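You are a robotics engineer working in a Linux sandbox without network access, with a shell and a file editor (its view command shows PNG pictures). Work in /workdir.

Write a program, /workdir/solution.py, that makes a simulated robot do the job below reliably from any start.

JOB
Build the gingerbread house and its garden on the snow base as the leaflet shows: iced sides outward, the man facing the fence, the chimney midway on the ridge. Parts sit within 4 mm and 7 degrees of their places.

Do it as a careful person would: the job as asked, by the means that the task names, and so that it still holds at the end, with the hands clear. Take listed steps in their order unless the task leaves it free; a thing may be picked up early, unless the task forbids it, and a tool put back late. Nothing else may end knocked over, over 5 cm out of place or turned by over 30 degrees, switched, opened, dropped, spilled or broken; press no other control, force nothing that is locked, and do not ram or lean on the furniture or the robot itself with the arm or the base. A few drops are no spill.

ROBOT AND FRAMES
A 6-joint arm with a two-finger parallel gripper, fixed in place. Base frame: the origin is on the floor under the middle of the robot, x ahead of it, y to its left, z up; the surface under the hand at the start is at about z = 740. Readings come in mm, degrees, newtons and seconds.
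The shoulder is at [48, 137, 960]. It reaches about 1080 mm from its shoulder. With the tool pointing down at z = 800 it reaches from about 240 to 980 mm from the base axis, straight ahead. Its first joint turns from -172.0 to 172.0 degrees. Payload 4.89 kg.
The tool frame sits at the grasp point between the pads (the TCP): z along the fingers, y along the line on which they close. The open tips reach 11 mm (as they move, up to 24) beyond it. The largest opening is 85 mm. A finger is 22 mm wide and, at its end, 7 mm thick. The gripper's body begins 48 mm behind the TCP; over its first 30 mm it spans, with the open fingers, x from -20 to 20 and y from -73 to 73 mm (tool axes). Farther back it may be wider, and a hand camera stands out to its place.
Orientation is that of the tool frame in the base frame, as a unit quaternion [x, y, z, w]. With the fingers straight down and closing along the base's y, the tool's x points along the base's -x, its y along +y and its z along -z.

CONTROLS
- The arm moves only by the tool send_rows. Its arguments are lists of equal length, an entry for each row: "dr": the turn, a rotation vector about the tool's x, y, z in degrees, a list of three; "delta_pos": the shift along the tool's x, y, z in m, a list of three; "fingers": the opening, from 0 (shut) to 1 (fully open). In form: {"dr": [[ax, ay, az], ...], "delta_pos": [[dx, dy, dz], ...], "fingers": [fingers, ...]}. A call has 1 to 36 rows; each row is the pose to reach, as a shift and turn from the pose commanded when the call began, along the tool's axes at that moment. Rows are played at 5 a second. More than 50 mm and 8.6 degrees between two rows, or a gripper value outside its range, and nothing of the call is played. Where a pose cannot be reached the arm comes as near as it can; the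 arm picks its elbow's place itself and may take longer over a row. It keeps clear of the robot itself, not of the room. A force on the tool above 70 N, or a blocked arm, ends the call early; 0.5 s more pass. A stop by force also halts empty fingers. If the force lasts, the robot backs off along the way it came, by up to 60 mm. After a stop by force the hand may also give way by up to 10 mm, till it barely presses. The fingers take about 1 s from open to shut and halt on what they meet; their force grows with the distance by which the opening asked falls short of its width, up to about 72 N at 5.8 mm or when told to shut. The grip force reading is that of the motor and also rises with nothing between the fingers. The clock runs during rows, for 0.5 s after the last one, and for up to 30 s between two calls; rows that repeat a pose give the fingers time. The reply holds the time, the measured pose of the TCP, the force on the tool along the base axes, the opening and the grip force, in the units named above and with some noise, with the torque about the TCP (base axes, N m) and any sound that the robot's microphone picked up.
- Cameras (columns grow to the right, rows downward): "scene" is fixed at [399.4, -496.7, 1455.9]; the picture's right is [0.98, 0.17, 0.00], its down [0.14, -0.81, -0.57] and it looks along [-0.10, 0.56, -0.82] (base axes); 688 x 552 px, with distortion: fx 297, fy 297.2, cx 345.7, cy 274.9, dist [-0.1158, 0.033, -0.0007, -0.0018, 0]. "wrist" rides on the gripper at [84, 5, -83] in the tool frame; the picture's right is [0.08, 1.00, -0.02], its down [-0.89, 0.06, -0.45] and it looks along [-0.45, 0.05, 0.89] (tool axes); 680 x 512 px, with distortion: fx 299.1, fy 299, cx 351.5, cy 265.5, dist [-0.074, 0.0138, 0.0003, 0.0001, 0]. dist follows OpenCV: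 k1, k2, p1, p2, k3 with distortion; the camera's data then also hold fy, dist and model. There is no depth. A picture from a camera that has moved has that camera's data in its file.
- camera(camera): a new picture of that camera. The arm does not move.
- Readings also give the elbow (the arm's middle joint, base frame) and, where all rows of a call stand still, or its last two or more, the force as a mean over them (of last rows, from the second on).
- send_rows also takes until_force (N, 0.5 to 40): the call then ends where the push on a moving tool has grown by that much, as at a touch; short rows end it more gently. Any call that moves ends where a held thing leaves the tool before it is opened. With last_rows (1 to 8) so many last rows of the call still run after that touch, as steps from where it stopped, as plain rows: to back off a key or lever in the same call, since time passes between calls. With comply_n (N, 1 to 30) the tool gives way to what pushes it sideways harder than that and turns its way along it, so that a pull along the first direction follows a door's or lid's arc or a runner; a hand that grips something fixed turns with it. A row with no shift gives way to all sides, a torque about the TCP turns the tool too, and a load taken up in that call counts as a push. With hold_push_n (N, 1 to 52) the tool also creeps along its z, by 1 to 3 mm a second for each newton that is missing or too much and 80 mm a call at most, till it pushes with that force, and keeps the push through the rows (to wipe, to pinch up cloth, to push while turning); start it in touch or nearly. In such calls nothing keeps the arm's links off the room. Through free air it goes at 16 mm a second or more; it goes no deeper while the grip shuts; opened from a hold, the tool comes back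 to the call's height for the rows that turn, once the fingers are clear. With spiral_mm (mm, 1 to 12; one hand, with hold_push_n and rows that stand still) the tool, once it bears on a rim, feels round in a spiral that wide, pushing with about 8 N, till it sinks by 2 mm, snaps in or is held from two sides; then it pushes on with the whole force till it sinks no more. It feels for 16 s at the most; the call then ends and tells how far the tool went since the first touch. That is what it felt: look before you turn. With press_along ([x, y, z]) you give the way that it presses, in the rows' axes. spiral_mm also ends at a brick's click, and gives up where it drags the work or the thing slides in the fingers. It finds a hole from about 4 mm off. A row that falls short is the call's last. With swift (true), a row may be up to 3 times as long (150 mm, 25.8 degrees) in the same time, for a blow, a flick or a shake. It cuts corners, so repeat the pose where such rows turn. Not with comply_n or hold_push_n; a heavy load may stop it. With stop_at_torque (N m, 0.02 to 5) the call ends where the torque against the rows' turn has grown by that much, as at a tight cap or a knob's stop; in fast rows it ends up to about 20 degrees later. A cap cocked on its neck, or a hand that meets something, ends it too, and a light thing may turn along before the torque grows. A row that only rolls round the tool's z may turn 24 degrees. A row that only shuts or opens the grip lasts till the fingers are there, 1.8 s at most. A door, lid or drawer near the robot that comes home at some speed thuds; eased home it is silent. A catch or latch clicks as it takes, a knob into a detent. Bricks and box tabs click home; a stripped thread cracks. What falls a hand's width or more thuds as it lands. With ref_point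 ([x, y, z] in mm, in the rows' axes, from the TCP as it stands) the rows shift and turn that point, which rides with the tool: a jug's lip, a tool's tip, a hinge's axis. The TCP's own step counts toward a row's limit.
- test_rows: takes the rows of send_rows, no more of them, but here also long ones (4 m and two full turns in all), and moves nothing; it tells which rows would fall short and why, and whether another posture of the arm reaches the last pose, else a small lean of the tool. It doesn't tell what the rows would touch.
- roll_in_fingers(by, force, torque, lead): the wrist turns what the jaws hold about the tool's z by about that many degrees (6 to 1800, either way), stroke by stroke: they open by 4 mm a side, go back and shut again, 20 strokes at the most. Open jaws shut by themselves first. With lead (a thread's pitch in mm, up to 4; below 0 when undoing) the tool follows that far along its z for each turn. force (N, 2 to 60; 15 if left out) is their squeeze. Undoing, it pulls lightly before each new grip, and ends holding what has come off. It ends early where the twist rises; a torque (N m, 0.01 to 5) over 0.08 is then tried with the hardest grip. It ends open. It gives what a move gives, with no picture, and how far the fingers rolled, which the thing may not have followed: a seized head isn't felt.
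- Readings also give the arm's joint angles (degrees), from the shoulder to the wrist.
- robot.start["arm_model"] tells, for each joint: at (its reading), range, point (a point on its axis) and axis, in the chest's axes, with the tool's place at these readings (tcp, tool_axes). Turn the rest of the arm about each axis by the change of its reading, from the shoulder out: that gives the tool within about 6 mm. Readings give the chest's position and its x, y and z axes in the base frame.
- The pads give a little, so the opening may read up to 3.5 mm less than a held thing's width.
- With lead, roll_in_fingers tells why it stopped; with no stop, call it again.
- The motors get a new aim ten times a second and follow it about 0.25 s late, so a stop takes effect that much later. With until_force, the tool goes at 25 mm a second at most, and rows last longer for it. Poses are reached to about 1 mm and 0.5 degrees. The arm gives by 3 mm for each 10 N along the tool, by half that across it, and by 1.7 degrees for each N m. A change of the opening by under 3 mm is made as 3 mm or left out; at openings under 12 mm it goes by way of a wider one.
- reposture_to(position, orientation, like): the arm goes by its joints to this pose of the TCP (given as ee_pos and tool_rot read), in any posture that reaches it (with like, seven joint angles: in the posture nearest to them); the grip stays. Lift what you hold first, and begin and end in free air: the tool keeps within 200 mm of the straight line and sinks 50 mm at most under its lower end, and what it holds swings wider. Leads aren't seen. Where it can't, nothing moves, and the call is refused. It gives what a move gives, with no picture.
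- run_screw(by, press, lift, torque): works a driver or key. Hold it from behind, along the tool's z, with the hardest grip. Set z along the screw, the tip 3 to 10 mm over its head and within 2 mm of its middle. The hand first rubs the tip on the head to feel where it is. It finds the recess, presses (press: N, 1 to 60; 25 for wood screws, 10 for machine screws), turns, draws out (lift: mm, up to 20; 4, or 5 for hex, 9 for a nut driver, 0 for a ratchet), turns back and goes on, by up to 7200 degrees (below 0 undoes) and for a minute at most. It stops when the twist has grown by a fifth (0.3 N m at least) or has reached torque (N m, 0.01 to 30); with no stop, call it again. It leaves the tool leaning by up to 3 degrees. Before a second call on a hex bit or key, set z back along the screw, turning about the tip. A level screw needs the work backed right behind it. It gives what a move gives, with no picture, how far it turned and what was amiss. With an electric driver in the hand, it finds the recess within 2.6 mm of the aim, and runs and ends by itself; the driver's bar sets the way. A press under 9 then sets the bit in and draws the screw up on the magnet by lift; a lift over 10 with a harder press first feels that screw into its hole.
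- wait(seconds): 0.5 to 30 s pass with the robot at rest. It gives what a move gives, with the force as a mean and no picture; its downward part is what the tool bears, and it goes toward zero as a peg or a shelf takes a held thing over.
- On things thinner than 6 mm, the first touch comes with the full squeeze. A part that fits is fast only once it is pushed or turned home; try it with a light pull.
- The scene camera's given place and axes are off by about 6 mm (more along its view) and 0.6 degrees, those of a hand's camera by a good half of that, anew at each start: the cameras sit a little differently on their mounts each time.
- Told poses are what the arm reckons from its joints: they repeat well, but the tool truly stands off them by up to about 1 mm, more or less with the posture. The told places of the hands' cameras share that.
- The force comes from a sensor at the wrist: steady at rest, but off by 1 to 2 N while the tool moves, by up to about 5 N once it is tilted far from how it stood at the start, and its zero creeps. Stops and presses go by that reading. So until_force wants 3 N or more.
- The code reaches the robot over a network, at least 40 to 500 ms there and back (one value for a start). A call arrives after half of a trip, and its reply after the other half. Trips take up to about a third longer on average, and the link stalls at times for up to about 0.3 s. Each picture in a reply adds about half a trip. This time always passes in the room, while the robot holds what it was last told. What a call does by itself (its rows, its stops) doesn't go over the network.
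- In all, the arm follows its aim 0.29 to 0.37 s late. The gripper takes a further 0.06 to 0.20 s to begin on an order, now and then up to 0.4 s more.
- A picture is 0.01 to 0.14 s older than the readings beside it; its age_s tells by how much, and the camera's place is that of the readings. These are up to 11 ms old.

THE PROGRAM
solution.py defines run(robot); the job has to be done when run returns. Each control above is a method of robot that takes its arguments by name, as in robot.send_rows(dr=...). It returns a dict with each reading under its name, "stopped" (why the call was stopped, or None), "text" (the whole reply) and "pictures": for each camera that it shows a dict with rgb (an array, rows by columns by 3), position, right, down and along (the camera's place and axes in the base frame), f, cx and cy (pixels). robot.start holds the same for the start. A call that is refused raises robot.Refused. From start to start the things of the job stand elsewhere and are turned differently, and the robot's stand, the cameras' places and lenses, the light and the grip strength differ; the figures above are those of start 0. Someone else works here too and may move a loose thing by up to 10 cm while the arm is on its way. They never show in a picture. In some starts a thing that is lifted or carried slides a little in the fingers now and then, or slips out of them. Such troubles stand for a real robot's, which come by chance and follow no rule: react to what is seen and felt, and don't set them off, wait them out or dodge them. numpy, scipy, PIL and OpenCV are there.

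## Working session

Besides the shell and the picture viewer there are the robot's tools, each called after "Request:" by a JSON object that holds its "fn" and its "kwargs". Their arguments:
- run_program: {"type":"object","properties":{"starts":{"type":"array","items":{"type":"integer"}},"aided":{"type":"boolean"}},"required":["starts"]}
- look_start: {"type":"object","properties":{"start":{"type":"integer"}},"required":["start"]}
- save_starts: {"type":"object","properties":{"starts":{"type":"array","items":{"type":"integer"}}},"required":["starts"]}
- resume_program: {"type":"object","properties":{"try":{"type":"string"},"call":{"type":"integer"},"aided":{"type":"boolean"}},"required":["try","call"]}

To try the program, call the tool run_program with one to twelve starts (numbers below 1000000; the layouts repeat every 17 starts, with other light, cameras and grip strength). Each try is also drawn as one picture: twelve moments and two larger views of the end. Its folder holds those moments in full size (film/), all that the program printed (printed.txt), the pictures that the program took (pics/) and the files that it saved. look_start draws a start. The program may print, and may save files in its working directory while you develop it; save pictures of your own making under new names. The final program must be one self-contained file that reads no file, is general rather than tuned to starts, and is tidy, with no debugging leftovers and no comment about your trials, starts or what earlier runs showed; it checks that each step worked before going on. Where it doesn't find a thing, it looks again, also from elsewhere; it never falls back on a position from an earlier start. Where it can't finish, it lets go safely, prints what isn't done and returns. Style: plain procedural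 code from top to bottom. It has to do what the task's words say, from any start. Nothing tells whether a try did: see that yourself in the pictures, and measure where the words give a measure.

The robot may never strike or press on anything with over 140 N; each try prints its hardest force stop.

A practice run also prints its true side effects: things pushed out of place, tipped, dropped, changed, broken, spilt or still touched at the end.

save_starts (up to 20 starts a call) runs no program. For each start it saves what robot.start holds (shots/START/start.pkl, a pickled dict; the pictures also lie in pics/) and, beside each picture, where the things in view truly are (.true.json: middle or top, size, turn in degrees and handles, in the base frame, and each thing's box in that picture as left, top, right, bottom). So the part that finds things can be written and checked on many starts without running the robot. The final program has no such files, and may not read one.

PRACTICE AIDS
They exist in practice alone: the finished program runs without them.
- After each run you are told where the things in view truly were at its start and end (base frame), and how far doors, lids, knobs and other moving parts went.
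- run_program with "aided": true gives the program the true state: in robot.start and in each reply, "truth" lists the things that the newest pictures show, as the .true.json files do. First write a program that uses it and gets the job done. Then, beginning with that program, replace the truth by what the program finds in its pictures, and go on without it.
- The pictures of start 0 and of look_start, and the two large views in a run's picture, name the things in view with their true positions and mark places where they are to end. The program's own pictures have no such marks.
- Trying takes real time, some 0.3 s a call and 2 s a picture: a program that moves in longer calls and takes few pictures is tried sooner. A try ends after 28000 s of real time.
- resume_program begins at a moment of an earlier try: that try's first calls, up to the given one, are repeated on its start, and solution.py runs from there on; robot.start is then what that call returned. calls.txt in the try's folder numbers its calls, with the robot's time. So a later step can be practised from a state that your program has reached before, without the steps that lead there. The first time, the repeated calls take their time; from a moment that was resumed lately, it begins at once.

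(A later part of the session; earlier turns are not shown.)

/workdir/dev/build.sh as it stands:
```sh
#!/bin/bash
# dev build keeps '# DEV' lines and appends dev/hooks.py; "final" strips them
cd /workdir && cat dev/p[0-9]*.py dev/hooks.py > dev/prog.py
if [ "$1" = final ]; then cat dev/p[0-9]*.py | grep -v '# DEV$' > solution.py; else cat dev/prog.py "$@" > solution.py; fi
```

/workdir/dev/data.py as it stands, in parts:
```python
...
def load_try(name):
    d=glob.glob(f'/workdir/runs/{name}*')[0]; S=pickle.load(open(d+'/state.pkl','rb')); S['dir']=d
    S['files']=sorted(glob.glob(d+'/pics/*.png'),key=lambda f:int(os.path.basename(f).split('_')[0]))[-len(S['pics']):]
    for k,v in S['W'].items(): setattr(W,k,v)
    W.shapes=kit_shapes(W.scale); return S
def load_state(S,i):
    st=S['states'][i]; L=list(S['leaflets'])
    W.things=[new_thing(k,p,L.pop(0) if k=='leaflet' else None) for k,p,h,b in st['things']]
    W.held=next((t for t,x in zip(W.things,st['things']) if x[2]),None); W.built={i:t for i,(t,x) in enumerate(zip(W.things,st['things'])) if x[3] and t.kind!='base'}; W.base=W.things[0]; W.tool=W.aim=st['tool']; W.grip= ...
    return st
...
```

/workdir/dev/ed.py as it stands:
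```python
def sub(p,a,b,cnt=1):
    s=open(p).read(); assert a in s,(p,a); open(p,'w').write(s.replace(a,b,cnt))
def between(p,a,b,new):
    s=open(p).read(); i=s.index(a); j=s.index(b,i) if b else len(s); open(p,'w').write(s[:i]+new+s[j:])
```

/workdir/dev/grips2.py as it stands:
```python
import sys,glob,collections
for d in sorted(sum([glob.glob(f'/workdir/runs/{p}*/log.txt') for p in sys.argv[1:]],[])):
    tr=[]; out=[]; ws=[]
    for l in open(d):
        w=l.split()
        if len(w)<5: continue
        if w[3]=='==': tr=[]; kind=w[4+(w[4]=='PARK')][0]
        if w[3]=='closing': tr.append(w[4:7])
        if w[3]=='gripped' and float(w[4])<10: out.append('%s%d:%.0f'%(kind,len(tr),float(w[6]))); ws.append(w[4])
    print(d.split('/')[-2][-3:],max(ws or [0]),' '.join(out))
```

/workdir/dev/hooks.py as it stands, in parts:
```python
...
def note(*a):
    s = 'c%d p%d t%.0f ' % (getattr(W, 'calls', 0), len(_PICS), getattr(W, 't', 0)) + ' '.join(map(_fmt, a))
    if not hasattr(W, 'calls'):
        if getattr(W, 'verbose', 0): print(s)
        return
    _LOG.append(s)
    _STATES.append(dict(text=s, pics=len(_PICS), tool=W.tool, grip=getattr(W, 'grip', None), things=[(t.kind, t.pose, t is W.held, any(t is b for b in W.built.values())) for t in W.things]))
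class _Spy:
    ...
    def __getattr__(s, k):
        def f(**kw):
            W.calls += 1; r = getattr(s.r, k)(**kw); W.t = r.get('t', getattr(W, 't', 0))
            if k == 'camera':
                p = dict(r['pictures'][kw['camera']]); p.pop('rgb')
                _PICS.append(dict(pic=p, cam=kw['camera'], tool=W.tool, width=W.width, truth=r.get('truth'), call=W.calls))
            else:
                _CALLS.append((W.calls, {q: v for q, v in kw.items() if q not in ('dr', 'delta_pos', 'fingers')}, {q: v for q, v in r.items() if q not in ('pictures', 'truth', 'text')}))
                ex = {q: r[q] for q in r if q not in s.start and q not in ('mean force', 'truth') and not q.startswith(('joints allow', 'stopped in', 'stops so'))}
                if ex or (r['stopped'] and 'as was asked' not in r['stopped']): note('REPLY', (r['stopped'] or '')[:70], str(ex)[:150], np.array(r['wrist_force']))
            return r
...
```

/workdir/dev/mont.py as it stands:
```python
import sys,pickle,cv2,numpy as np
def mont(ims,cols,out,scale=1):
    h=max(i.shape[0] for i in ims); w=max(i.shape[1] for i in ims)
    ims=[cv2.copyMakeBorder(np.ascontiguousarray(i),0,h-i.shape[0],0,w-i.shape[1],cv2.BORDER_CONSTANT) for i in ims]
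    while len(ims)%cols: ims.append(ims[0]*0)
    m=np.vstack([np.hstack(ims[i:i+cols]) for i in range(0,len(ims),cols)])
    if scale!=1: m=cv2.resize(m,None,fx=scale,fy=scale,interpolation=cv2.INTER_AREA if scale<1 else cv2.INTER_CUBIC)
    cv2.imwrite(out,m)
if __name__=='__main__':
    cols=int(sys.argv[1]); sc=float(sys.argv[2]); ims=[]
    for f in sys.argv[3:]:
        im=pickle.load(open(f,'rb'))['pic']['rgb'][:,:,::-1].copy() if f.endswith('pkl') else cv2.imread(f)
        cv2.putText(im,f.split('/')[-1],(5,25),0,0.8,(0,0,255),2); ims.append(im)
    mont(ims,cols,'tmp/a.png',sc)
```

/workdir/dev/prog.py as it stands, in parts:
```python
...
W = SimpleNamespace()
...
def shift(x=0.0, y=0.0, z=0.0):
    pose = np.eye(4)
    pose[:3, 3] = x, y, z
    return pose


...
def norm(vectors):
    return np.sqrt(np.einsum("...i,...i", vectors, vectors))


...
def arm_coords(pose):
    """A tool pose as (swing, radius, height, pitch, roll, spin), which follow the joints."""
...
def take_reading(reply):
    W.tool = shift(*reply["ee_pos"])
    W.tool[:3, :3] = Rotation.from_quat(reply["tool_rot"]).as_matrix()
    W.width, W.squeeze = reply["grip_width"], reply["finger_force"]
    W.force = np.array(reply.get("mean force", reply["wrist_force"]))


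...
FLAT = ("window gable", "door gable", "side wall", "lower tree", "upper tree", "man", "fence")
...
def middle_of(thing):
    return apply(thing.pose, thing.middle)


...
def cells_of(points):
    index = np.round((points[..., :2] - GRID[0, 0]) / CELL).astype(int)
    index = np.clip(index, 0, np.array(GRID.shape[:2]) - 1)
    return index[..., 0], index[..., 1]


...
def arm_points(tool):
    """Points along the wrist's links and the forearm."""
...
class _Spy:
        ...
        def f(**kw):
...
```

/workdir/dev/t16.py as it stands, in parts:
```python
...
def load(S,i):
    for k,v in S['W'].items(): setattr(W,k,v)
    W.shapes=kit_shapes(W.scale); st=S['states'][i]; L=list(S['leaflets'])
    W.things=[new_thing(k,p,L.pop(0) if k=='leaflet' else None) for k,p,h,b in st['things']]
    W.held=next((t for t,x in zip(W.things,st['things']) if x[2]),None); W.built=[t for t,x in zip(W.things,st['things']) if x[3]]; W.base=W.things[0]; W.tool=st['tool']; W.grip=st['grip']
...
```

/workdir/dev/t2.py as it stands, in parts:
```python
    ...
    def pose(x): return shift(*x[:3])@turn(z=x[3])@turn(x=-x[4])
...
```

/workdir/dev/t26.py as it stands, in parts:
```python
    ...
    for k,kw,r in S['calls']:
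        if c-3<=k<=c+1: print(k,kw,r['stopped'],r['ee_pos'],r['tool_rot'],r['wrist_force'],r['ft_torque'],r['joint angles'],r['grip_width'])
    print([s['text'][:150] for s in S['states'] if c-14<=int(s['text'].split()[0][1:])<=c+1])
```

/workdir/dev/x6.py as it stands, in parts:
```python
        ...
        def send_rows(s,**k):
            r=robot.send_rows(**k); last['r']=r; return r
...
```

View /workdir/tmp/a.png

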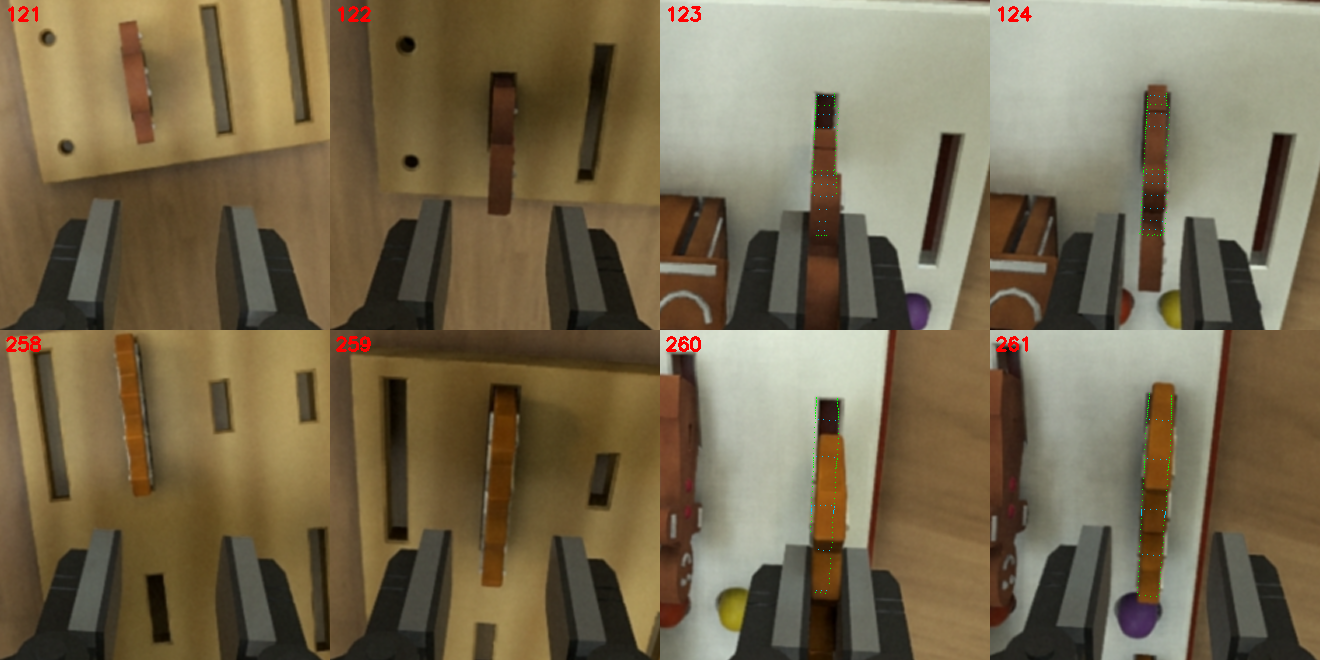

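```bash
cd /workdir && grep -l "hardest press" runs/*/log.txt; grep -m1 -B6 "hardest press" runs/032_start221/log.txt | cut -c1-170; python3 - <<'E'
import sys; sys.path.insert(0,'dev')
from ed import sub
sub('dev/hooks.py',"                if ex or (r['stopped']","                hp = ex.pop('hardest press of base, trunk or arm so far', None)\n                if hp != getattr(W, 'hp', None): W.hp = hp; note('TROUBLE PRESS', hp); print('PRESS', hp, W.calls)\n                if ex or (r['stopped']")
E
for f in $(grep -l "hardest press" runs/03*/log.txt); do echo $f; grep -o "^c[0-9]* .*so far': '[0-9]* N" $f | awk '{print $1, $(NF-1)}' | awk '!s[$2]++'; done
```

```text
runs/032_start221/log.txt
c912 p198 t1614 in hand 6.30 1.80 T[-0.0 0.5 -0.1]/1
c912 p198 t1614 check base 0.66 [-1.7 -0.3 -0.2 0.0 -0.0 -0.1]
c914 p198 t1620 left [0.2 0.2 5.2 -0.1 0.1 0.2] [0.8 1.1 2.6]
c916 p198 t1624 left [-0.0 0.4 -2.4 -0.1 0.3 -0.3] [0.1 1.7 5.4]
c916 p198 t1624 SLID -1.42
c918 p198 t1629 left [0.2 -0.3 3.2 0.3 -0.0 0.1] [0.5 1.9 1.8]
c919 p198 t1634 REPLY stopped in row 5: the arm was blocked (forearm on something outside);  {'the tool went since the first touch': [-4.2, -1.5, -0.5], 'the forearm lean
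runs/032_start221/log.txt
c920 '76
```

```bash
cd /workdir/dev && grep -E "^c(885|919) " ../runs/032_start221/log.txt | cut -c1-330 | tail -3; cat data.py | head -50; python3 - <<'E'
from data import *
S=load_try('032_start221'); st=[i for i,s in enumerate(S['states']) if int(s['text'].split()[0][1:])<=919][-1]; load_state(S,st)
np.set_printoptions(precision=0,suppress=True)
print(arm_coords(W.tool)); L=arm_points(W.tool); print(np.c_[L-(0,0,W.table),W.clutter[cells_of(L)]][::3])
print([ (r['elbow'],r['joint angles']) for c,k,r in S['calls'] if c==919])
E
```

```text
c885 p195 t1570 == man 15.65 [21.6 0.0 37.1] [-4.5 1.1 5.8] [59.6 -10.5 6.0] 6.48
c919 p198 t1634 REPLY stopped in row 5: the arm was blocked (forearm on something outside);  {'the tool went since the first touch': [-4.2, -1.5, -0.5], 'the forearm leant on something, up to 78 N': '', 'hardest press of base, trunk or arm so  [1.2 1.2 1.4]
c919 p198 t1634 SPIRAL 0.72
import pickle,glob,numpy as np,cv2,sys
sys.path.insert(0,'/workdir'); sys.path.insert(0,'/workdir/dev')
from mont import mont
def surveys(sel=None,name='s*[yo]'):
    for f in sorted(glob.glob(f'/workdir/runs/*/{name}.pkl')):
        n=int(f.split('start')[1].split('/')[0])
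        if sel and n not in sel: continue
        yield n,pickle.load(open(f,'rb'))
from prog import *
def pics_of(d,tag=None):
    return [as_picture(v['pic'],new_thing('hand',v['tool'],hand_shape(85)[:-1])) for v in d['views'] if tag in (None,v['tag'])]
def overlay(p,things,others=(),zoom=1,crop=None,col=(0,255,0)):
    im=cv2.resize(np.clip(p.rgb,0,255).astype(np.uint8)[:,:,::-1],None,fx=zoom,fy=zoom,interpolation=cv2.INTER_CUBIC)
    P,A,w=visible_edges(p,things,others); uv=(project(p,P)+.5)*zoom-.5
    for (u,v),ww in zip(uv,w): cv2.circle(im,(int(round(u)),int(round(v))),0 if zoom<2 else 1,col if ww>.26 else (255,200,0),-1)
    if crop:
        c=(uv.min(0)+uv.max(0))/2 if len(uv) else np.array([340,256])*zoom
        im=cv2.getRectSubPix(im,(crop,crop),(float(int(c[0])+.5),float(int(c[1])+.5)))
    return im
NAMES={'snow base':'base','roof panel':'roof','lower tree half':'lower tree','upper tree half':'upper tree','biscuit fence':'fence','cake pop':'pop','gingerbread man':'man'}
def true_things(truth,table,s):
    out=[]
    for t in truth:
        k=NAMES.get(t['name'],t['name'])
        if k not in W.shapes: continue
        if k=='pop':
            pose=shift(*t['centre'])@turn(z=t['yaw'])@turn(x=t['tilt'])@shift(z=-33*s)
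        else: pose=shift(*t['centre'][:2],table+(0 if k in('base','roof') else 4*s))@turn(z=t['yaw'])
        out.append(new_thing(k,pose))
    return out
CAL=pickle.load(open('/workdir/tmp/cal.pkl','rb'))
def setup(n):
    b,s,me=CAL[n]; W.mount_error=me; W.scale=s; W.table=b[2,3]; W.shapes=kit_shapes(s); W.base=new_thing('base',b)
def world(n):
    setup(n); T,W.clutter=pickle.load(open(f'/workdir/tmp/world{n}.pkl','rb')); W.things=[new_thing(*t) for t in T]; W.base=W.things[0]; W.held=None
np.set_printoptions(precision=2,suppress=True,linewidth=200)
import json,os
def load_try(name):
    d=glob.glob(f'/workdir/runs/{name}*')[0]; S=pickle.load(open(d+'/state.pkl','rb')); S['dir']=d
    S['files']=sorted(glob.glob(d+'/pics/*.png'),key=lambda f:int(os.path.basename(f).split('_')[0]))[-len(S['pics']):]
    for k,v in S['W'].items(): setattr(W,k,v)
    W.shapes=kit_shapes(W.scale); return S
def load_state(S,i):
    st=S['states'][i]; L=list(S['leaflets'])
    W.things=[new_thing(k,p,L.pop(0) if k=='leaflet' else None) for k,p,h,b in st['things']]
    W.held=next((t for t,x in zip(W.things,st['things']) if x[2]),None); W.built={i:t for i,(t,x) in enumerate(zip(W.things,st['things'])) if x[3] and t.kind!='base'}; W.base=W.things[0]; W.tool=W.aim=st['tool']; W.grip=st['grip']
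    return st
def pic(S,n):
    "picture pN of the log (1-based)"
    m=S['pics'][n-1]; d=dict(m['pic'],rgb=cv2.imread(S['files'][n-1])[:,:,::-1])
[ 31. 577. 792.  61. -11.   6.]
[[355. 174. 471.   0.]
 [311. 304. 167.   0.]
 [274. 282.  90.   0.]
 [320. 192.  79.   0.]
 [348. 170. 324.   0.]
 [324. 308. 159.   0.]
 [290. 291. 123.   0.]
 [294. 235.  79.   0.]
 [341. 166. 177.   0.]
 [337. 312. 152.   0.]
 [306. 300. 156.   0.]
 [269. 279.  79.   0.]]
[([351.0, 180.0, 1211.9], [30.5, 53.6, 0.0, 129.4, 243.7, 101.1, 6.0])]
```

View /workdir/runs/032_start221/film.png

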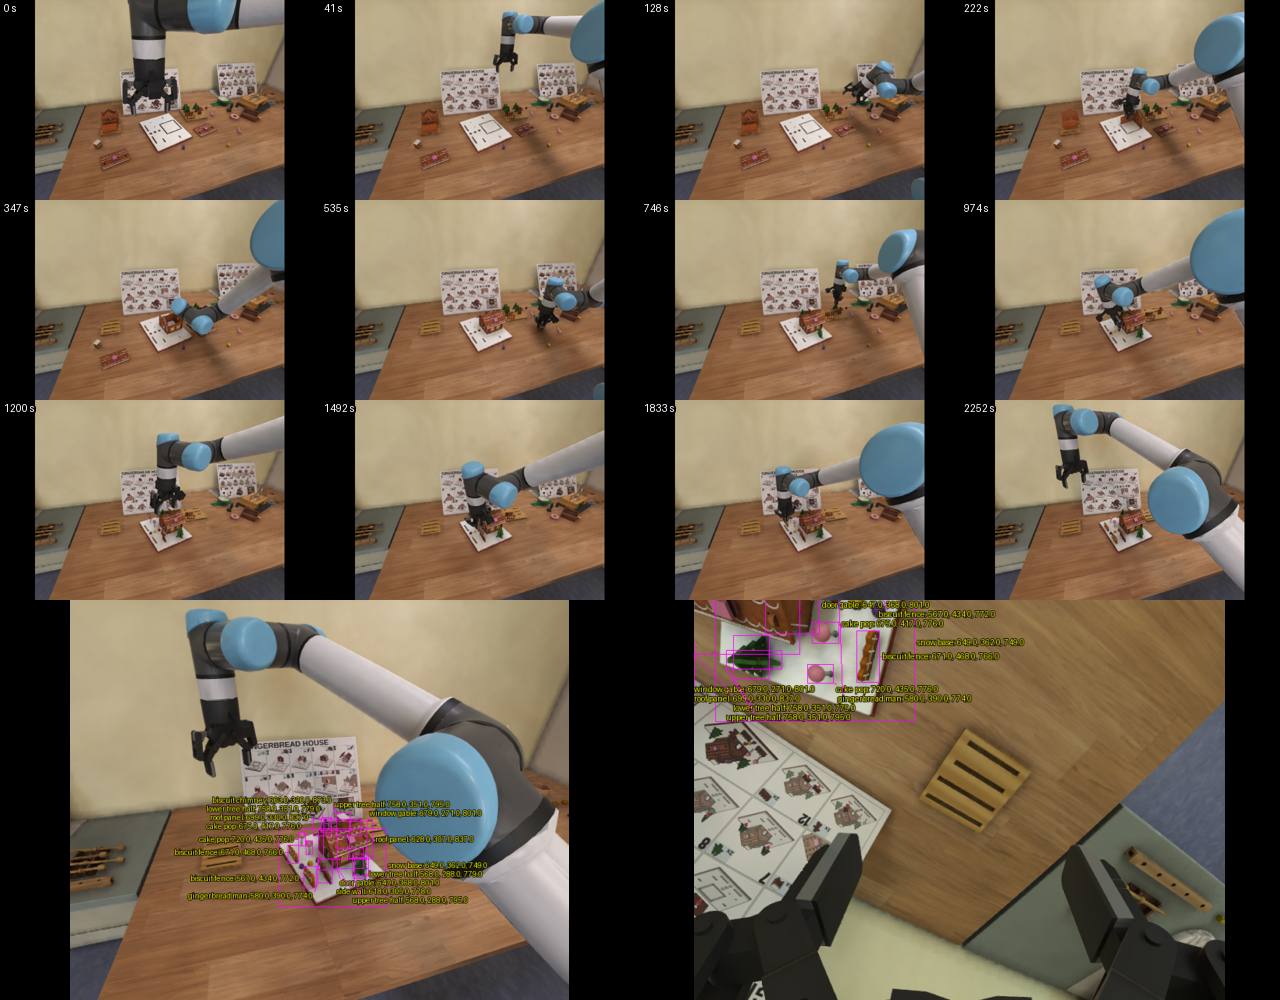

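```bash
cd /workdir/dev && python3 - <<'E'
from data import *
out=[]
for d in sorted(glob.glob('../runs/0[123]*/state.pkl')):
    S=pickle.load(open(d,'rb'))
    if not S.get('calls') or not S['W'].get('table'): continue
    lo=[]
    for c,k,r in S['calls']:
        if 'ee_pos' not in r or r['ee_pos'][2]-S['W']['table']>200: continue
        T=shift(*r['ee_pos']); T[:3,:3]=Rotation.from_quat(r['tool_rot']).as_matrix()
        if T[2,2]<-.8: continue
        L=arm_points(T).reshape(9,4,3)[0]; lo.append((L[1,2]-S['W']['table'],c,L[1,0],L[1,1]))
    if lo: out.append((round(min(lo)[0]),d.split('/')[2][:3]+d.split('/')[2][9:],*map(round,min(lo)[1:])))
print(sorted(out)[:10])
S=pickle.load(open('../runs/032_start221/state.pkl','rb'))
for c,k,r in S['calls']:
    if 911<=c<=921:
        T=shift(*r['ee_pos']); T[:3,:3]=Rotation.from_quat(r['tool_rot']).as_matrix(); print(c,round(arm_points(T).reshape(9,4,3)[0][1,2]-S['W']['table']),end='; ')
E
```

```text
[(79, '032221', 919, 337, 163), (85, '032235', 298, 636, 559), (97, '015213', 391, 414, 159), (100, '018223', 533, 270, 11), (101, '032238', 691, 259, -81), (102, '029217', 455, 467, 226), (105, '027217', 579, 467, 226), (107, '018221', 531, 370, -48), (107, '032223', 529, 333, 222), (108, '032236', 573, 454, 116)]
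911 129; 913 123; 914 92; 915 108; 916 94; 917 108; 918 89; 919 79; 920 80; 921 95; 
```

```bash
cd /workdir/dev; python3 - <<'E'
from data import *
np.set_printoptions(precision=3,suppress=True)
for s in (221,236,238):
    S=pickle.load(open(f'../runs/032_start{s}/state.pkl','rb'))
    w=[(c,r) for c,k,r in S['calls'] if 'seconds' in k]
    if s==221: print(list(w[0][1].keys()), w[0][1]['ft_torque'])
    d=np.array([np.r_[np.subtract(b['ft_torque'],a['ft_torque']),np.subtract(b['mean force'],a['mean force']),np.subtract(b['wrist_force'],a['wrist_force'])] for (c,a),(c2,b) in zip(w,w[1:]) if c2==c+2])
    print(len(d),1.48*np.median(abs(d),0)/1.41, d.std(0)[:3]/1.41)
E
cat p7_icing.py | sed -n '/^def view_faces/,/^def /p'; sed -n '/^def search/,/^def /p;/^def refine/,/^def /p' p3_vision.py
```

```text
['stopped', 't', 'ee_pos', 'tool_rot', 'wrist_force', 'mean force', 'ft_torque', 'grip_width', 'finger_force', 'joint angles', 'elbow', 'chest position', 'chest axes'] [-0.33, -0.22, 0.24]
56 [0.031 0.031 0.01  0.199 0.136 0.215 0.315 0.21  0.21 ] [0.035 0.032 0.016]
56 [0.021 0.021 0.01  0.142 0.094 0.131 0.21  0.21  0.21 ] [0.025 0.027 0.02 ]
48 [0.021 0.01  0.01  0.084 0.105 0.1   0.105 0.105 0.105] [0.02  0.015 0.012]
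def view_faces(pose, middle, distance, aside=0.0, rise=1.25):
    """Pictures from before and behind things that stand, or lie, in that pose."""
    ways = [unit(pose[:3, :3] @ (aside, side, 0) + (0, 0, rise)) for side in (-1, 1)]
    return pictures_from([view_from(middle, way, distance) for way in ways])


def study_rack(rack):
def refine(things, pictures, spread, others=(), frame=None, radius=5.0):
    """The small common move that makes things fit the pictures, and how well they then fit."""
    frame = things[0].pose if frame is None else frame
    values, others = np.zeros(6), without(others, things)
    for radii in ((radius, radius * 0.6), (max(2.0, radius * 0.4), 2.0, 1.5)):
        move = nudged(frame, values)
        edges = [visible_edges(picture, moved(things, move), others) for picture in pictures]

        def pixels_for(picture, points, trial):
            return project(picture, apply(nudged(frame, trial) @ inv(move), points))

        values, share = fit_edges(pictures, edges, pixels_for, values, spread, radii)
    return nudged(frame, values), share


def edge_maps(picture, blur):
def search(things, pictures, moves, shifts, others=(), blur=3):
    """Try each move of the things with each shift; for each move, its best score and whole move."""
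    results, others = [], without(others, things)
    for move in moves:
        total, weight_sum = np.zeros(len(shifts)), 10.0
        for picture in pictures:
            points, along, weight = visible_edges(picture, moved(things, move), others)
            some = slice(None, None, len(points) // 150 + 1)
            points, along, weight = points[some], along[some], weight[some]
            normals = edge_normals(picture, points, along)
            bins = np.round(atand(normals[:, 1], normals[:, 0]) / 22.5).astype(int) % 8
            pixels = project(picture, points + shifts[:, None])
            inside = in_frame(picture, pixels, 0)
            pixels = np.round(pixels * inside[..., None]).astype(int)
            total += (edge_maps(picture, blur)[bins, pixels[..., 1], pixels[..., 0]] * inside) @ weight
            weight_sum += weight.sum()
        results.append((total.max() / weight_sum / 120, shift(*shifts[total.argmax()]) @ move))
    return sorted(results, key=lambda result: -result[0])


def disc_of_shifts(radius, step, axes=np.eye(3)[:2]):
```

```bash
cd /workdir/dev && cat > t39.py <<'E'
from data import *
import collections
np.set_printoptions(precision=1,suppress=True)
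rows=[]
for d in sorted(glob.glob('../runs/%s*/state.pkl'%sys.argv[1])):
    S=load_try(d.split('/')[2]); st=S['states']
    for i,s in enumerate(st):
        if ' in hand ' not in s['text']: continue
        load_state(S,i); k=W.held.kind
        if k not in FLAT or k=='upper tree': continue
        j=next((j for j in range(i,min(i+5,len(st))) if ' left ' in st[j]['text']),None)
        if j is None: continue
        tr=S['pics'][s['pics']-1]['truth']; held=W.held; tool0=W.tool
        B=[t for t in tr if t['name']=='snow base']; T=[t for t in tr if k.split()[-1] in t['name'] and k.split()[0] in t['name']]
        if not B or not T: continue
        m=middle_of(held); t=min(T,key=lambda t:norm(t['centre']-m)); e_part=t['centre']-m
        if norm(e_part)>20: continue
        load_state(S,j); e_base=B[0]['centre']-middle_of(W.base)
        left=np.array(st[j]['text'].split('[')[1].split(']')[0].split(),float)
        R=held.pose[:3,:3]; sg=np.sign(R[:,0]@tool0[:3,0]); f=np.array([sg,sg,1])
        rows.append((d.split('/')[2][9:],k,e_part@R*f,e_base@R*f,left[:3]*f,t['tilt'],float(s['text'].split()[6]),s['text'].split()[0]))
print(t)
for r in rows:
    if r[4][2]>3: print(r[0],r[7],r[1],'part',r[2],'base',r[3][:2],'left',r[4],'tot',(r[2]-r[3]+r[4])[:2],r[5],r[6])
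ok=np.array([(r[2]-r[3]+r[4])[:2] for r in rows if r[4][2]<=3]); print(len(ok),len(rows),ok.mean(0),ok.std(0),np.percentile(abs(ok),90,axis=0))
for n in sorted({r[0] for r in rows}):
    a=np.array([np.r_[r[2][:2],r[3][:2],r[4][:2],(r[2]-r[3]+r[4])[:2]] for r in rows if r[0]==n]); print(n,a.mean(0),a.std(0))
E
python3 t39.py 032
```

```text
{'name': 'lower tree half', 'centre': [568.0, 287.0, 822.0], 'size': [54.0, 6.0, 67.0], 'yaw': -161.0, 'tilt': 0, 'foot_top_z': [789.0, 855.0]}
219 c227 door gable part [ 0.3 -0.6 -0.1] base [-1.6  0.5] left [-1.6  0.1  7.3] tot [ 0.2 -1. ] 0 2.9
219 c791 fence part [0.9 0.3 0.6] base [ 0.9 -0.4] left [ 0.1 -0.3 10. ] tot [0.1 0.4] 0 5.9
221 c159 door gable part [0.7 0.2 0.1] base [-0.   0.2] left [-1.8 -0.2  6.5] tot [-1.1 -0.2] 0 3.1
221 c329 lower tree part [0.4 0.3 0.5] base [ 0.5 -0.2] left [-0.2 -0.3  7.3] tot [-0.4  0.3] 1 3.9
221 c662 man part [0.8 0.3 0.2] base [-0.3  0. ] left [-0.2  0.   9. ] tot [0.9 0.2] 0 1.6
221 c833 man part [-12.4  -0.3  -5.7] base [0.3 1. ] left [-0.4 -0.1 17.8] tot [-13.1  -1.4] 39 2.4
221 c912 man part [-0.   0.5 -0.1] base [1.4 0.6] left [0.2 0.2 5.2] tot [-1.2  0.1] 1 1.8
221 c978 man part [-0.3 -0.3 -1.7] base [-1.1  0.5] left [-1.1 -0.9 10.2] tot [-0.3 -1.7] 0 2.9
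221 c1026 fence part [ 0.3  0.1 -0.2] base [-0.6 -0. ] left [-0.7  0.1  5.7] tot [0.2 0.2] 0 2.2
221 c1118 fence part [0.8 0.3 0.2] base [-1. -0.] left [-1.  -0.6  7.1] tot [ 0.8 -0.3] 0 2.4
222 c346 lower tree part [ 0.5 -0.2  1.2] base [0.4 0.4] left [-0.5  0.4  6.9] tot [-0.5 -0.2] 1 6.3
223 c307 lower tree part [ 0.2 -0.8  2. ] base [-0.5  0.3] left [-0.7  0.2  8. ] tot [ 0.  -0.9] 0 3.7
223 c690 fence part [0.4 0.6 0.5] base [ 0.9 -1.2] left [-0.3 -0.4 12.5] tot [-0.8  1.4] 0 3.9
235 c359 lower tree part [ 0.6  0.8 -0.5] base [-0.5 -0.2] left [-1.1  0.4  8.1] tot [0.  1.5] 0 53.3
235 c674 man part [ 0.5  0.7 -1.2] base [0.5 0.7] left [-0.3  0.7  9.4] tot [-0.2  0.7] 0 3.2
57 72 [-0.3 -0.1] [2.6 0.5] [1.2 0.9]
219 [ 0.4 -0.1 -0.2  0.5 -0.4  0.2  0.2 -0.4] [0.4 0.4 1.  0.5 0.5 0.4 0.7 0.6]
221 [-2.   0.2 -0.1  0.2 -0.5 -0.2 -2.5 -0.2] [5.6 0.2 0.6 0.4 0.5 0.3 5.7 0.7]
222 [ 0.1  0.  -0.4  0.2 -0.4  0.   0.  -0.1] [0.4 0.3 0.5 0.3 0.3 0.3 0.3 0.2]
223 [ 0.3  0.  -0.  -0.1 -0.3  0.   0.   0.1] [0.4 0.5 0.4 0.6 0.3 0.3 0.5 0.6]
235 [-0.1  0.3 -0.2  0.3 -0.2  0.5 -0.2  0.4] [0.6 0.4 0.4 0.3 0.4 0.3 0.3 0.6]
236 [ 0.6 -0.   0.5  0.3 -0.1  0.1  0.  -0.2] [0.8 0.6 1.2 0.9 0.4 0.3 0.9 0.7]
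237 [ 0.1 -0.2 -0.2 -0.  -0.2 -0.   0.2 -0.2] [0.4 0.5 0.5 0.6 0.5 0.4 0.7 0.5]
238 [-0.2 -0.3 -0.4 -0.2 -0.2  0.1  0.1 -0.1] [0.4 0.5 0.3 0.7 0.5 0.2 0.8 0.5]
```

```bash
cd /workdir && python3 dev/grips2.py 032 | cut -c1-330; grep -B5 "gripped.* 5[0-9]\.[0-9]* \[" runs/032_start235/log.txt | cut -c1-70; python3 - <<'E'
import pickle,glob
print([(d.split('/')[1][9:],max(r.get('finger_force',0) for c,k,r in pickle.load(open(d,'rb'))['calls'])) for d in sorted(glob.glob('runs/018*/state.pkl'))])
E
```

```text
219 7.43 w1:3 s1:4 s1:5 d5:4 l2:3 l2:7 u3:4 u3:4 m3:4 f1:5 f1:6
221 6.48 w1:3 s1:3 s2:3 d7:3 l3:4 l6:4 u6:4 u6:4 m6:2 m20:2 m4:3 m8:2 m1:4 f8:2 f6:3 f2:3
222 6.57 w7:3 s2:3 s2:4 d2:4 l1:6 l10:6 u10:7 u11:6
223 7.37 w2:3 s1:3 s1:4 d5:3 l2:4 l3:4 u3:3 u3:3 m1:3 f1:4 f5:3
235 6.50 w1:3 s3:3 s2:6 d3:5 l1:5 l7:55 u1:7 u7:55 m2:3 f2:6 f3:4
236 7.44 w2:5 s2:3 s1:3 d1:3 l3:3 l5:2 u3:3 u2:4 m2:3 f1:3 f4:3
237 7.23 w2:5 s4:5 s3:6 d2:4 l1:3 l2:10 u3:8 u4:12 m2:7 f2:4 f1:7
238 6.48 w1:6 s3:6 s1:5 s2:7 d3:6 l3:15 l4:14 u1:12 u4:14
c347 p96 t689 closing 0.53 6.10 0.10
c349 p96 t692 closing 0.55 6.10 0.00
c351 p96 t696 closing 0.57 6.10 0.00
c353 p96 t699 closing 0.59 5.80 0.00
c355 p96 t702 closing 0.60 3.20 54.80
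c355 p96 t702 gripped 5.57 3.20 54.80 [0.1 -0.4 -0.4 -0.2 -0.2 0.0]
--
c412 p110 t830 closing 0.53 6.10 0.00
c414 p110 t833 closing 0.55 6.10 0.00
c416 p110 t836 closing 0.57 6.10 0.00
c418 p110 t840 closing 0.59 5.80 0.10
c420 p110 t843 closing 0.60 3.20 54.70
c420 p110 t843 gripped 5.57 3.20 54.70 [0.2 0.1 -0.6 -0.3 0.0 -0.1]
[('215', 34.4), ('218', 50.3), ('219', 62.4), ('220', 78.8), ('221', 23.6), ('222', 36.2), ('223', 49.3), ('224', 69.1), ('225', 53.4), ('226', 35.7)]
```

```bash
cd /workdir && cat > dev/t40.py <<'E'
import pickle,glob,sys
for d in sorted(glob.glob('runs/%s*/state.pkl'%sys.argv[1])):
    S=pickle.load(open(d,'rb')); C={c:r for c,k,r in S['calls']}; cur=[]
    for s in S['states']:
        w=s['text'].split()
        if w[3]=='closing': cur.append((int(w[0][1:]),float(w[4])))
        elif w[3]=='gripped':
            if float(w[4])<6.0: print(d.split('/')[1][9:],w[4],'%.1f|'%C[cur[0][0]-2]['grip_width'],' '.join('%.1f>%.1f(%.0f)'%(C[c-1]['grip_width'],C[c]['grip_width'],C[c]['finger_force']) for c,sh in cur))
            cur=[]
        elif w[3]=='blocked': cur=[]
E
python3 dev/t40.py 032; ls dev/x*.py
```

```text
221 5.55 24.0| 11.7>5.7(0) 12.9>5.7(1) 12.9>5.1(4)
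221 5.55 24.0| 12.0>6.0(0) 12.9>6.0(0) 12.9>5.7(0) 12.9>5.7(0) 13.5>5.7(0) 12.0>5.1(4)
221 5.55 24.0| 12.0>6.0(0) 12.9>6.0(0) 12.9>5.7(0) 12.9>5.7(0) 13.5>5.7(1) 12.0>5.7(4)
221 5.55 24.0| 12.0>6.0(0) 12.9>6.0(0) 12.9>5.7(0) 12.9>5.7(0) 13.5>5.7(1) 12.0>5.7(4)
222 5.63 24.0| 12.0>5.6(6)
222 5.63 24.0| 12.0>6.0(0) 12.0>6.0(0) 12.8>6.0(0) 12.8>6.0(0) 14.0>5.6(0) 12.8>5.6(1) 12.8>6.0(0) 12.8>6.0(0) 12.8>6.0(0) 12.0>5.6(6)
222 5.63 24.0| 12.0>6.0(0) 12.0>6.0(0) 12.8>6.0(0) 12.8>6.0(0) 14.0>6.0(0) 12.8>5.6(0) 12.8>5.6(1) 12.8>6.0(0) 12.8>6.0(0) 12.0>5.6(7)
222 5.63 24.0| 12.0>6.0(0) 12.0>6.0(0) 12.8>6.0(0) 12.8>6.0(0) 14.0>6.0(0) 12.0>6.0(0) 12.8>5.6(0) 12.8>6.0(0) 12.8>6.0(0) 12.0>6.0(0) 12.8>5.6(6)
235 5.57 23.0| 12.2>5.0(5)
235 5.57 24.1| 11.9>6.1(0) 11.9>6.1(0) 13.0>6.1(0) 13.0>6.1(0) 14.0>6.1(0) 11.9>5.8(0) 13.0>3.2(55)
235 5.57 23.0| 12.2>5.0(7)
235 5.57 24.1| 11.9>6.1(0) 11.9>6.1(0) 13.0>6.1(0) 13.0>6.1(0) 14.0>6.1(0) 11.9>5.8(0) 13.0>3.2(55)
238 5.55 23.7| 11.7>5.7(2) 12.0>6.0(0) 12.9>5.1(15)
238 5.55 24.0| 12.0>6.0(0) 12.0>6.0(0) 12.9>6.0(0) 12.9>5.1(14)
238 5.55 23.1| 12.0>5.1(12)
238 5.55 24.0| 12.0>6.0(0) 12.0>6.0(0) 12.9>6.0(0) 12.9>5.1(14)
dev/x1.py
dev/x10.py
dev/x11.py
dev/x12.py
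dev/x13.py
dev/x14.py
dev/x15.py
dev/x16.py
dev/x17.py
dev/x18.py
dev/x2.py
dev/x3.py
dev/x4.py
dev/x5.py
dev/x6.py
dev/x7.py
dev/x8.py
dev/x9.py
dev/xbuild.py
dev/xlib.py
```

```bash
cd /workdir && cat > solution.py <<'E'
import numpy as np, pickle
def run(robot):
    out=[]
    def rows(o,n,dz):
        r=robot.send_rows(dr=[[0,0,0]]*n,delta_pos=[[0,0,dz]]*n,fingers=[o/85]*n); return r['grip_width'],r['t'],r['finger_force']
    print(rows(0,6,0), rows(24,4,0))
    for n in (4,1):
        for a in np.arange(6.0,3.9,-0.1):
            for f in (12,12.7,13.5,16,20):
                b=rows(f,2,-0.001); c=rows(a,n,0.001); out.append((n,a,f,b[0],c[0],c[1]-b[1],c[2]))
    pickle.dump(out,open('g.pkl','wb'))
E
```

```text
(no output)
```

Request:
{"fn": "run_program", "kwargs": {"starts": [235], "aided": true}}

```text
start 235: the program ran to its end; ended at 682 s after 422 calls; force stops 0; side effects: none; picture: runs/033_start235/film.png
truly, at the start (base frame, mm): snow base middle [641.0, 232.0, 742.0], turned -96.0 degrees; window gable middle [773.0, 482.0, 792.0], turned 89.0 degrees; door gable middle [808.0, 481.0, 792.0], turned 89.0 degrees; side wall middle [738.0, 483.0, 770.0], turned 89.0 degrees; roof panel middle [503.0, 500.0, 744.0], turned -163.0 degrees; lower tree half middle [762.0, -7.0, 770.0], turned 88.0 degrees; upper tree half middle [759.0, -90.0, 770.0], turned -92.0 degrees; biscuit fence middle [692.0, -5.0, 758.0], turned 88.0 degrees; cake pop middle [658.0, -262.0, 741.0], turned -6.0 degrees; side wall middle [703.0, 484.0, 770.0], turned 89.0 degrees; roof panel middle [556.0, -58.0, 744.0], turned -102.0 degrees; lower tree half middle [727.0, -6.0, 770.0], turned 88.0 degrees; upper tree half middle [724.0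, -89.0, 770.0], turned -92.0 degrees; biscuit fence middle [656.0, -4.0, 758.0], turned 88.0 degrees; cake pop middle [597.0, -193.0, 741.0], turned -61.0 degrees; gingerbread man middle [689.0, -88.0, 771.0], turned 88.0 degrees
truly, at the end (base frame, mm): snow base middle [641.0, 232.0, 742.0], turned -96.0 degrees; window gable middle [773.0, 482.0, 792.0], turned 89.0 degrees; door gable middle [808.0, 481.0, 792.0], turned 89.0 degrees; side wall middle [738.0, 483.0, 770.0], turned 89.0 degrees; roof panel middle [503.0, 500.0, 744.0], turned -163.0 degrees; lower tree half middle [762.0, -7.0, 770.0], turned 88.0 degrees; upper tree half middle [759.0, -90.0, 770.0], turned -92.0 degrees; biscuit fence middle [692.0, -5.0, 758.0], turned 88.0 degrees; cake pop middle [658.0, -262.0, 741.0], turned -6.0 degrees; side wall middle [703.0, 484.0, 770.0], turned 89.0 degrees; roof panel middle [556.0, -58.0, 744.0], turned -102.0 degrees; lower tree half middle [727.0, -6.0, 770.0], turned 88.0 degrees; upper tree half middle [724.0, -89.0, 770.0], turned -92.0 degrees; biscuit fence middle [656.0, -4.0, 758.0], turned 88.0 degrees; cake pop middle [597.0, -193.0, 741.0], turned -61.0 degrees; gingerbread man middle [689.0, -88.0, 771.0], turned 88.0 degrees
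(0.0, 3.1, 44.9) (24.1, 5.5, 0.1)
```

```bash
cd /workdir && dev/build.sh; python3 - <<'E'
import pickle,glob
o=pickle.load(open(sorted(glob.glob('runs/*235/g.pkl'))[-1],'rb')); h=len(o)//2
for i in range(0,h,5): print('%.1f|'%o[i][1],' '.join('%.1f>%.1f/%.1f'%r[3:6] for r in o[i:i+5]),'||',' '.join('%.1f'%r[4] for r in o[h+i:h+i+5]))
E
```

```text
6.0| 11.9>6.1/1.8 13.0>6.1/1.8 14.0>6.1/1.7 15.8>6.1/1.8 20.2>6.1/1.7 || 6.1 6.1 6.1 5.8 5.8
5.9| 11.9>6.1/1.8 13.0>6.1/1.8 14.0>5.8/1.8 15.5>5.8/1.8 19.4>5.0/1.8 || 5.0 6.5 4.7 6.1 6.5
5.8| 11.9>6.5/1.8 12.2>6.8/1.8 13.7>5.8/1.7 15.5>5.0/1.8 20.2>6.5/1.8 || 6.5 5.0 6.1 6.5 4.7
5.7| 12.2>6.8/1.8 13.0>5.0/1.8 13.3>4.7/1.8 15.5>5.8/1.7 19.4>5.0/1.8 || 5.8 5.0 6.8 5.0 4.7
5.6| 12.2>4.7/1.7 13.0>5.8/1.8 13.7>4.7/1.8 15.8>6.1/1.8 20.2>6.1/1.8 || 5.8 5.0 4.7 5.8 5.0
5.5| 11.9>6.5/1.8 12.2>4.3/1.8 13.7>5.0/1.7 15.8>6.5/1.8 20.5>4.7/1.7 || 4.7 5.8 5.0 6.1 6.5
5.4| 11.9>6.1/1.8 13.0>5.8/1.8 13.7>5.8/1.8 15.5>5.0/1.8 20.5>4.7/1.7 || 4.7 5.8 5.8 4.7 6.1
5.3| 11.5>5.0/1.8 12.2>4.7/1.7 13.7>5.0/1.8 16.6>4.7/1.8 20.2>5.8/1.8 || 6.1 6.1 6.1 4.3 4.3
5.2| 11.5>5.8/1.8 13.0>5.0/1.8 13.3>4.7/1.7 15.5>5.8/1.8 19.4>5.0/1.8 || 5.0 4.3 4.7 6.1 4.0
5.1| 12.2>4.3/1.7 12.2>5.0/1.8 13.3>4.0/1.8 15.8>4.3/1.8 20.5>4.7/1.8 || 4.3 4.7 6.1 6.1 4.0
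5.0| 11.9>6.1/1.8 13.0>6.1/1.8 14.0>6.1/1.7 15.8>5.8/1.8 19.4>5.8/1.7 || 4.0 4.3 4.7 4.0 4.0
4.9| 11.5>5.0/1.8 13.3>4.3/1.8 13.3>4.7/1.8 15.5>5.0/1.7 20.5>4.7/1.8 || 4.3 4.7 5.0 4.7 5.8
4.8| 11.5>5.0/1.8 12.2>4.7/1.7 14.0>3.6/1.8 15.5>5.8/1.7 19.4>5.0/1.8 || 4.7 4.0 4.0 4.0 4.3
4.7| 11.9>4.3/1.8 12.2>4.7/1.8 14.0>4.0/1.7 15.8>3.6/1.8 19.4>5.8/1.8 || 4.3 5.0 4.3 4.3 5.0
4.6| 11.5>5.0/1.7 12.2>4.7/1.8 13.7>5.8/1.8 16.6>4.7/1.8 20.2>4.0/1.8 || 4.3 4.7 3.6 5.8 4.7
4.5| 11.9>4.0/1.7 13.0>3.6/1.8 13.7>3.6/1.8 15.5>5.0/1.8 20.2>4.3/1.8 || 4.0 4.0 4.0 4.0 4.0
4.4| 11.5>5.0/1.7 13.3>4.0/1.8 13.3>4.3/1.8 16.6>4.7/1.8 20.2>3.6/1.8 || 4.0 4.3 4.7 3.6 3.6
4.3| 11.5>3.6/1.7 12.2>5.0/1.8 13.3>4.3/1.7 15.5>5.0/1.8 20.2>4.3/1.8 || 4.7 4.0 3.6 3.6 3.2
4.2| 12.2>4.7/1.8 13.0>3.6/1.8 13.7>3.2/1.8 15.8>4.3/1.8 20.5>4.7/1.7 || 4.7 3.6 5.0 4.0 4.3
4.1| 11.9>4.0/1.8 13.0>4.0/1.7 13.3>4.0/1.8 15.8>4.3/1.8 20.5>4.7/1.7 || 4.7 3.2 4.7 4.0 3.6
4.0| 11.9>3.6/1.8 13.0>3.6/1.7 13.7>3.2/1.8 15.8>4.3/1.8 20.5>4.7/1.8 || 3.6 2.9 4.0 4.0 4.0
```

```bash
cd /workdir && python3 - <<'E'
import pickle,glob,numpy as np
o=np.array(pickle.load(open(sorted(glob.glob('runs/*235/g.pkl'))[-1],'rb')))
a=np.c_[o[:,2],o[:,1]].ravel(); x=np.c_[o[:,3],o[:,4]].ravel(); e=x-a
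for name,sel in (('close',np.arange(3,len(a),2)),('open',np.arange(2,len(a),2))):
    res=[]
    for nm,v in (('a-x1',a[sel]-x[sel-1]),('a-a1',a[sel]-a[sel-1]),('a',a[sel]),('x-x1',x[sel]-x[sel-1]),('x-a1',x[sel]-a[sel-1]),('x',x[sel])):
        for q in np.arange(.6,4,.005):
            z=np.exp(2j*np.pi*v/q)
            r=abs(z.mean()) if nm[0]=='x' else abs((z*(e[sel]-e[sel].mean())).mean())/e[sel].std()*1.41
            res.append((round(r,2),nm,round(q,3)))
    best={}
    for r in sorted(res)[::-1]: best.setdefault(r[1],r)
    print(name,e[sel].mean().round(2),e[sel].std().round(2),np.corrcoef(e[sel],e[sel-1])[0,1].round(2),[tuple(map(str,b)) for b in best.values()])
E
```

```text
close -0.11 0.64 -0.09 [('0.38', 'x-x1', '2.155'), ('0.32', 'a-x1', '1.395'), ('0.31', 'x', '3.995'), ('0.19', 'x-a1', '3.995'), ('0.15', 'a-a1', '0.61'), ('0.1', 'a', '0.61')]
open -0.05 0.39 0.16 [('0.46', 'x', '0.915'), ('0.4', 'a-x1', '1.01'), ('0.3', 'a', '1.07'), ('0.26', 'x-x1', '1.35'), ('0.26', 'x-a1', '3.995'), ('0.18', 'a-a1', '1.22')]
```

```bash
cd /workdir; cat > solution.py <<'E'
import numpy as np, pickle
def run(robot):
    def rows(o,n,dz=0):
        r=robot.send_rows(dr=[[0,0,0]]*n,delta_pos=[[0,0,dz]]*n,fingers=[o/85]*n); return r['grip_width']
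    rows(85,3); o=[rows(23.57,3)]
    for count,short in enumerate(np.linspace(.5,1.1,36)[:9]):
        rows(12+count*.37%1.5,2,-.001); o.append(rows(5.57-short,4,.001))
    print(o)
    rng=np.random.default_rng(0)
    for reset in (0,None):
        V=[(rng.uniform(13,25),rng.uniform(4.8,6.8)) for _ in range(8)]+[(rng.uniform(26,38),rng.uniform(14,21)) for _ in range(4)]
        R=[[] for v in V]
        for rep in range(3):
            for i in (rng.permutation(len(V)) if reset is not None else np.repeat(np.arange(len(V)),3)[rep*12:rep*12+12]):
                if reset is not None: rows(reset,3)
                rows(V[i][0],3)
                if rep==2: rows(V[i][0],3,.02); rows(V[i][0],3,-.02)
                rows(V[i][0],2,-.001); R[i].append(rows(V[i][1],4,.001))
        print(reset,' | '.join('%.1f: '%v[1]+' '.join(map(str,r)) for v,r in zip(V,R)))
E
```

```text
(no output)
```

Request:
{"fn": "resume_program", "kwargs": {"try": "033_start235", "call": 1, "aided": true}}

```text
start 235: the program ran to its end; ended at 549 s after 320 calls; force stops 0; side effects: none; picture: runs/034_start235/film.png
truly, at the start (base frame, mm): snow base middle [641.0, 232.0, 742.0], turned -96.0 degrees; window gable middle [773.0, 482.0, 792.0], turned 89.0 degrees; door gable middle [808.0, 481.0, 792.0], turned 89.0 degrees; side wall middle [738.0, 483.0, 770.0], turned 89.0 degrees; roof panel middle [503.0, 500.0, 744.0], turned -163.0 degrees; lower tree half middle [762.0, -7.0, 770.0], turned 88.0 degrees; upper tree half middle [759.0, -90.0, 770.0], turned -92.0 degrees; biscuit fence middle [692.0, -5.0, 758.0], turned 88.0 degrees; cake pop middle [658.0, -262.0, 741.0], turned -6.0 degrees; side wall middle [703.0, 484.0, 770.0], turned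 89.0 degrees; roof panel middle [556.0, -58.0, 744.0], turned -102.0 degrees; lower tree half middle [727.0, -6.0, 770.0], turned 88.0 degrees; upper tree half middle [724.0, -89.0, 770.0], turned -92.0 degrees; biscuit fence middle [656.0, -4.0, 758.0], turned 88.0 degrees; cake pop middle [597.0, -193.0, 741.0], turned -61.0 degrees; gingerbread man middle [689.0, -88.0, 771.0], turned 88.0 degrees
truly, at the end (base frame, mm): snow base middle [641.0, 232.0, 742.0], turned -96.0 degrees; window gable middle [773.0, 482.0, 792.0], turned 89.0 degrees; door gable middle [808.0, 481.0, 792.0], turned 89.0 degrees; side wall middle [738.0, 483.0, 770.0], turned 89.0 degrees; roof panel middle [503.0, 500.0, 744.0], turned -163.0 degrees; lower tree half middle [762.0, -7.0, 770.0], turned 88.0 degrees; upper tree half middle [759.0, -90.0, 770.0], turned -92.0 degrees; biscuit fence middle [692.0, -5.0, 758.0], turned 88.0 degrees; cake pop middle [658.0, -262.0, 741.0], turned -6.0 degrees; side wall middle [703.0, 484.0, 770.0], turned 89.0 degrees; roof panel middle [556.0, -58.0, 744.0], turned -102.0 degrees; lower tree half middle [727.0, -6.0, 770.0], turned 88.0 degrees; upper tree half middle [724.0, -89.0, 770.0], turned -92.0 degrees; biscuit fence middle [656.0, -4.0, 758.0], turned 88.0 degrees; cake pop middle [597.0, -193.0, 741.0], turned -61.0 degrees; gingerbread man middle [689.0, -88.0, 771.0], turned 88.0 degrees
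[23.8, 5.8, 5.0, 4.3, 4.7, 6.1, 5.8, 5.8, 5.0, 4.7]
0 5.3: 6.1 6.1 6.1 | 4.8: 4.0 4.0 4.0 | 6.6: 6.1 6.1 6.1 | 6.3: 6.1 6.1 6.1 | 6.7: 6.1 6.1 6.1 | 4.8: 4.0 4.0 4.0 | 4.9: 4.0 4.0 4.0 | 5.2: 6.1 6.1 6.1 | 17.8: 18.0 18.0 18.0 | 17.0: 16.9 16.9 16.9 | 14.9: 14.8 14.8 14.8 | 18.5: 18.7 18.7 18.7
None 6.5: 6.1 6.1 6.1 | 5.3: 4.3 4.3 5.0 | 4.9: 4.3 5.0 4.3 | 5.1: 5.0 4.3 4.3 | 6.4: 7.2 6.5 7.2 | 4.9: 4.3 5.0 4.0 | 5.2: 4.3 4.3 5.0 | 6.0: 6.5 5.0 6.1 | 18.7: 19.1 19.1 19.1 | 20.6: 20.2 20.2 20.2 | 14.7: 14.4 14.4 14.4 | 20.5: 20.5 20.5 20.5
```

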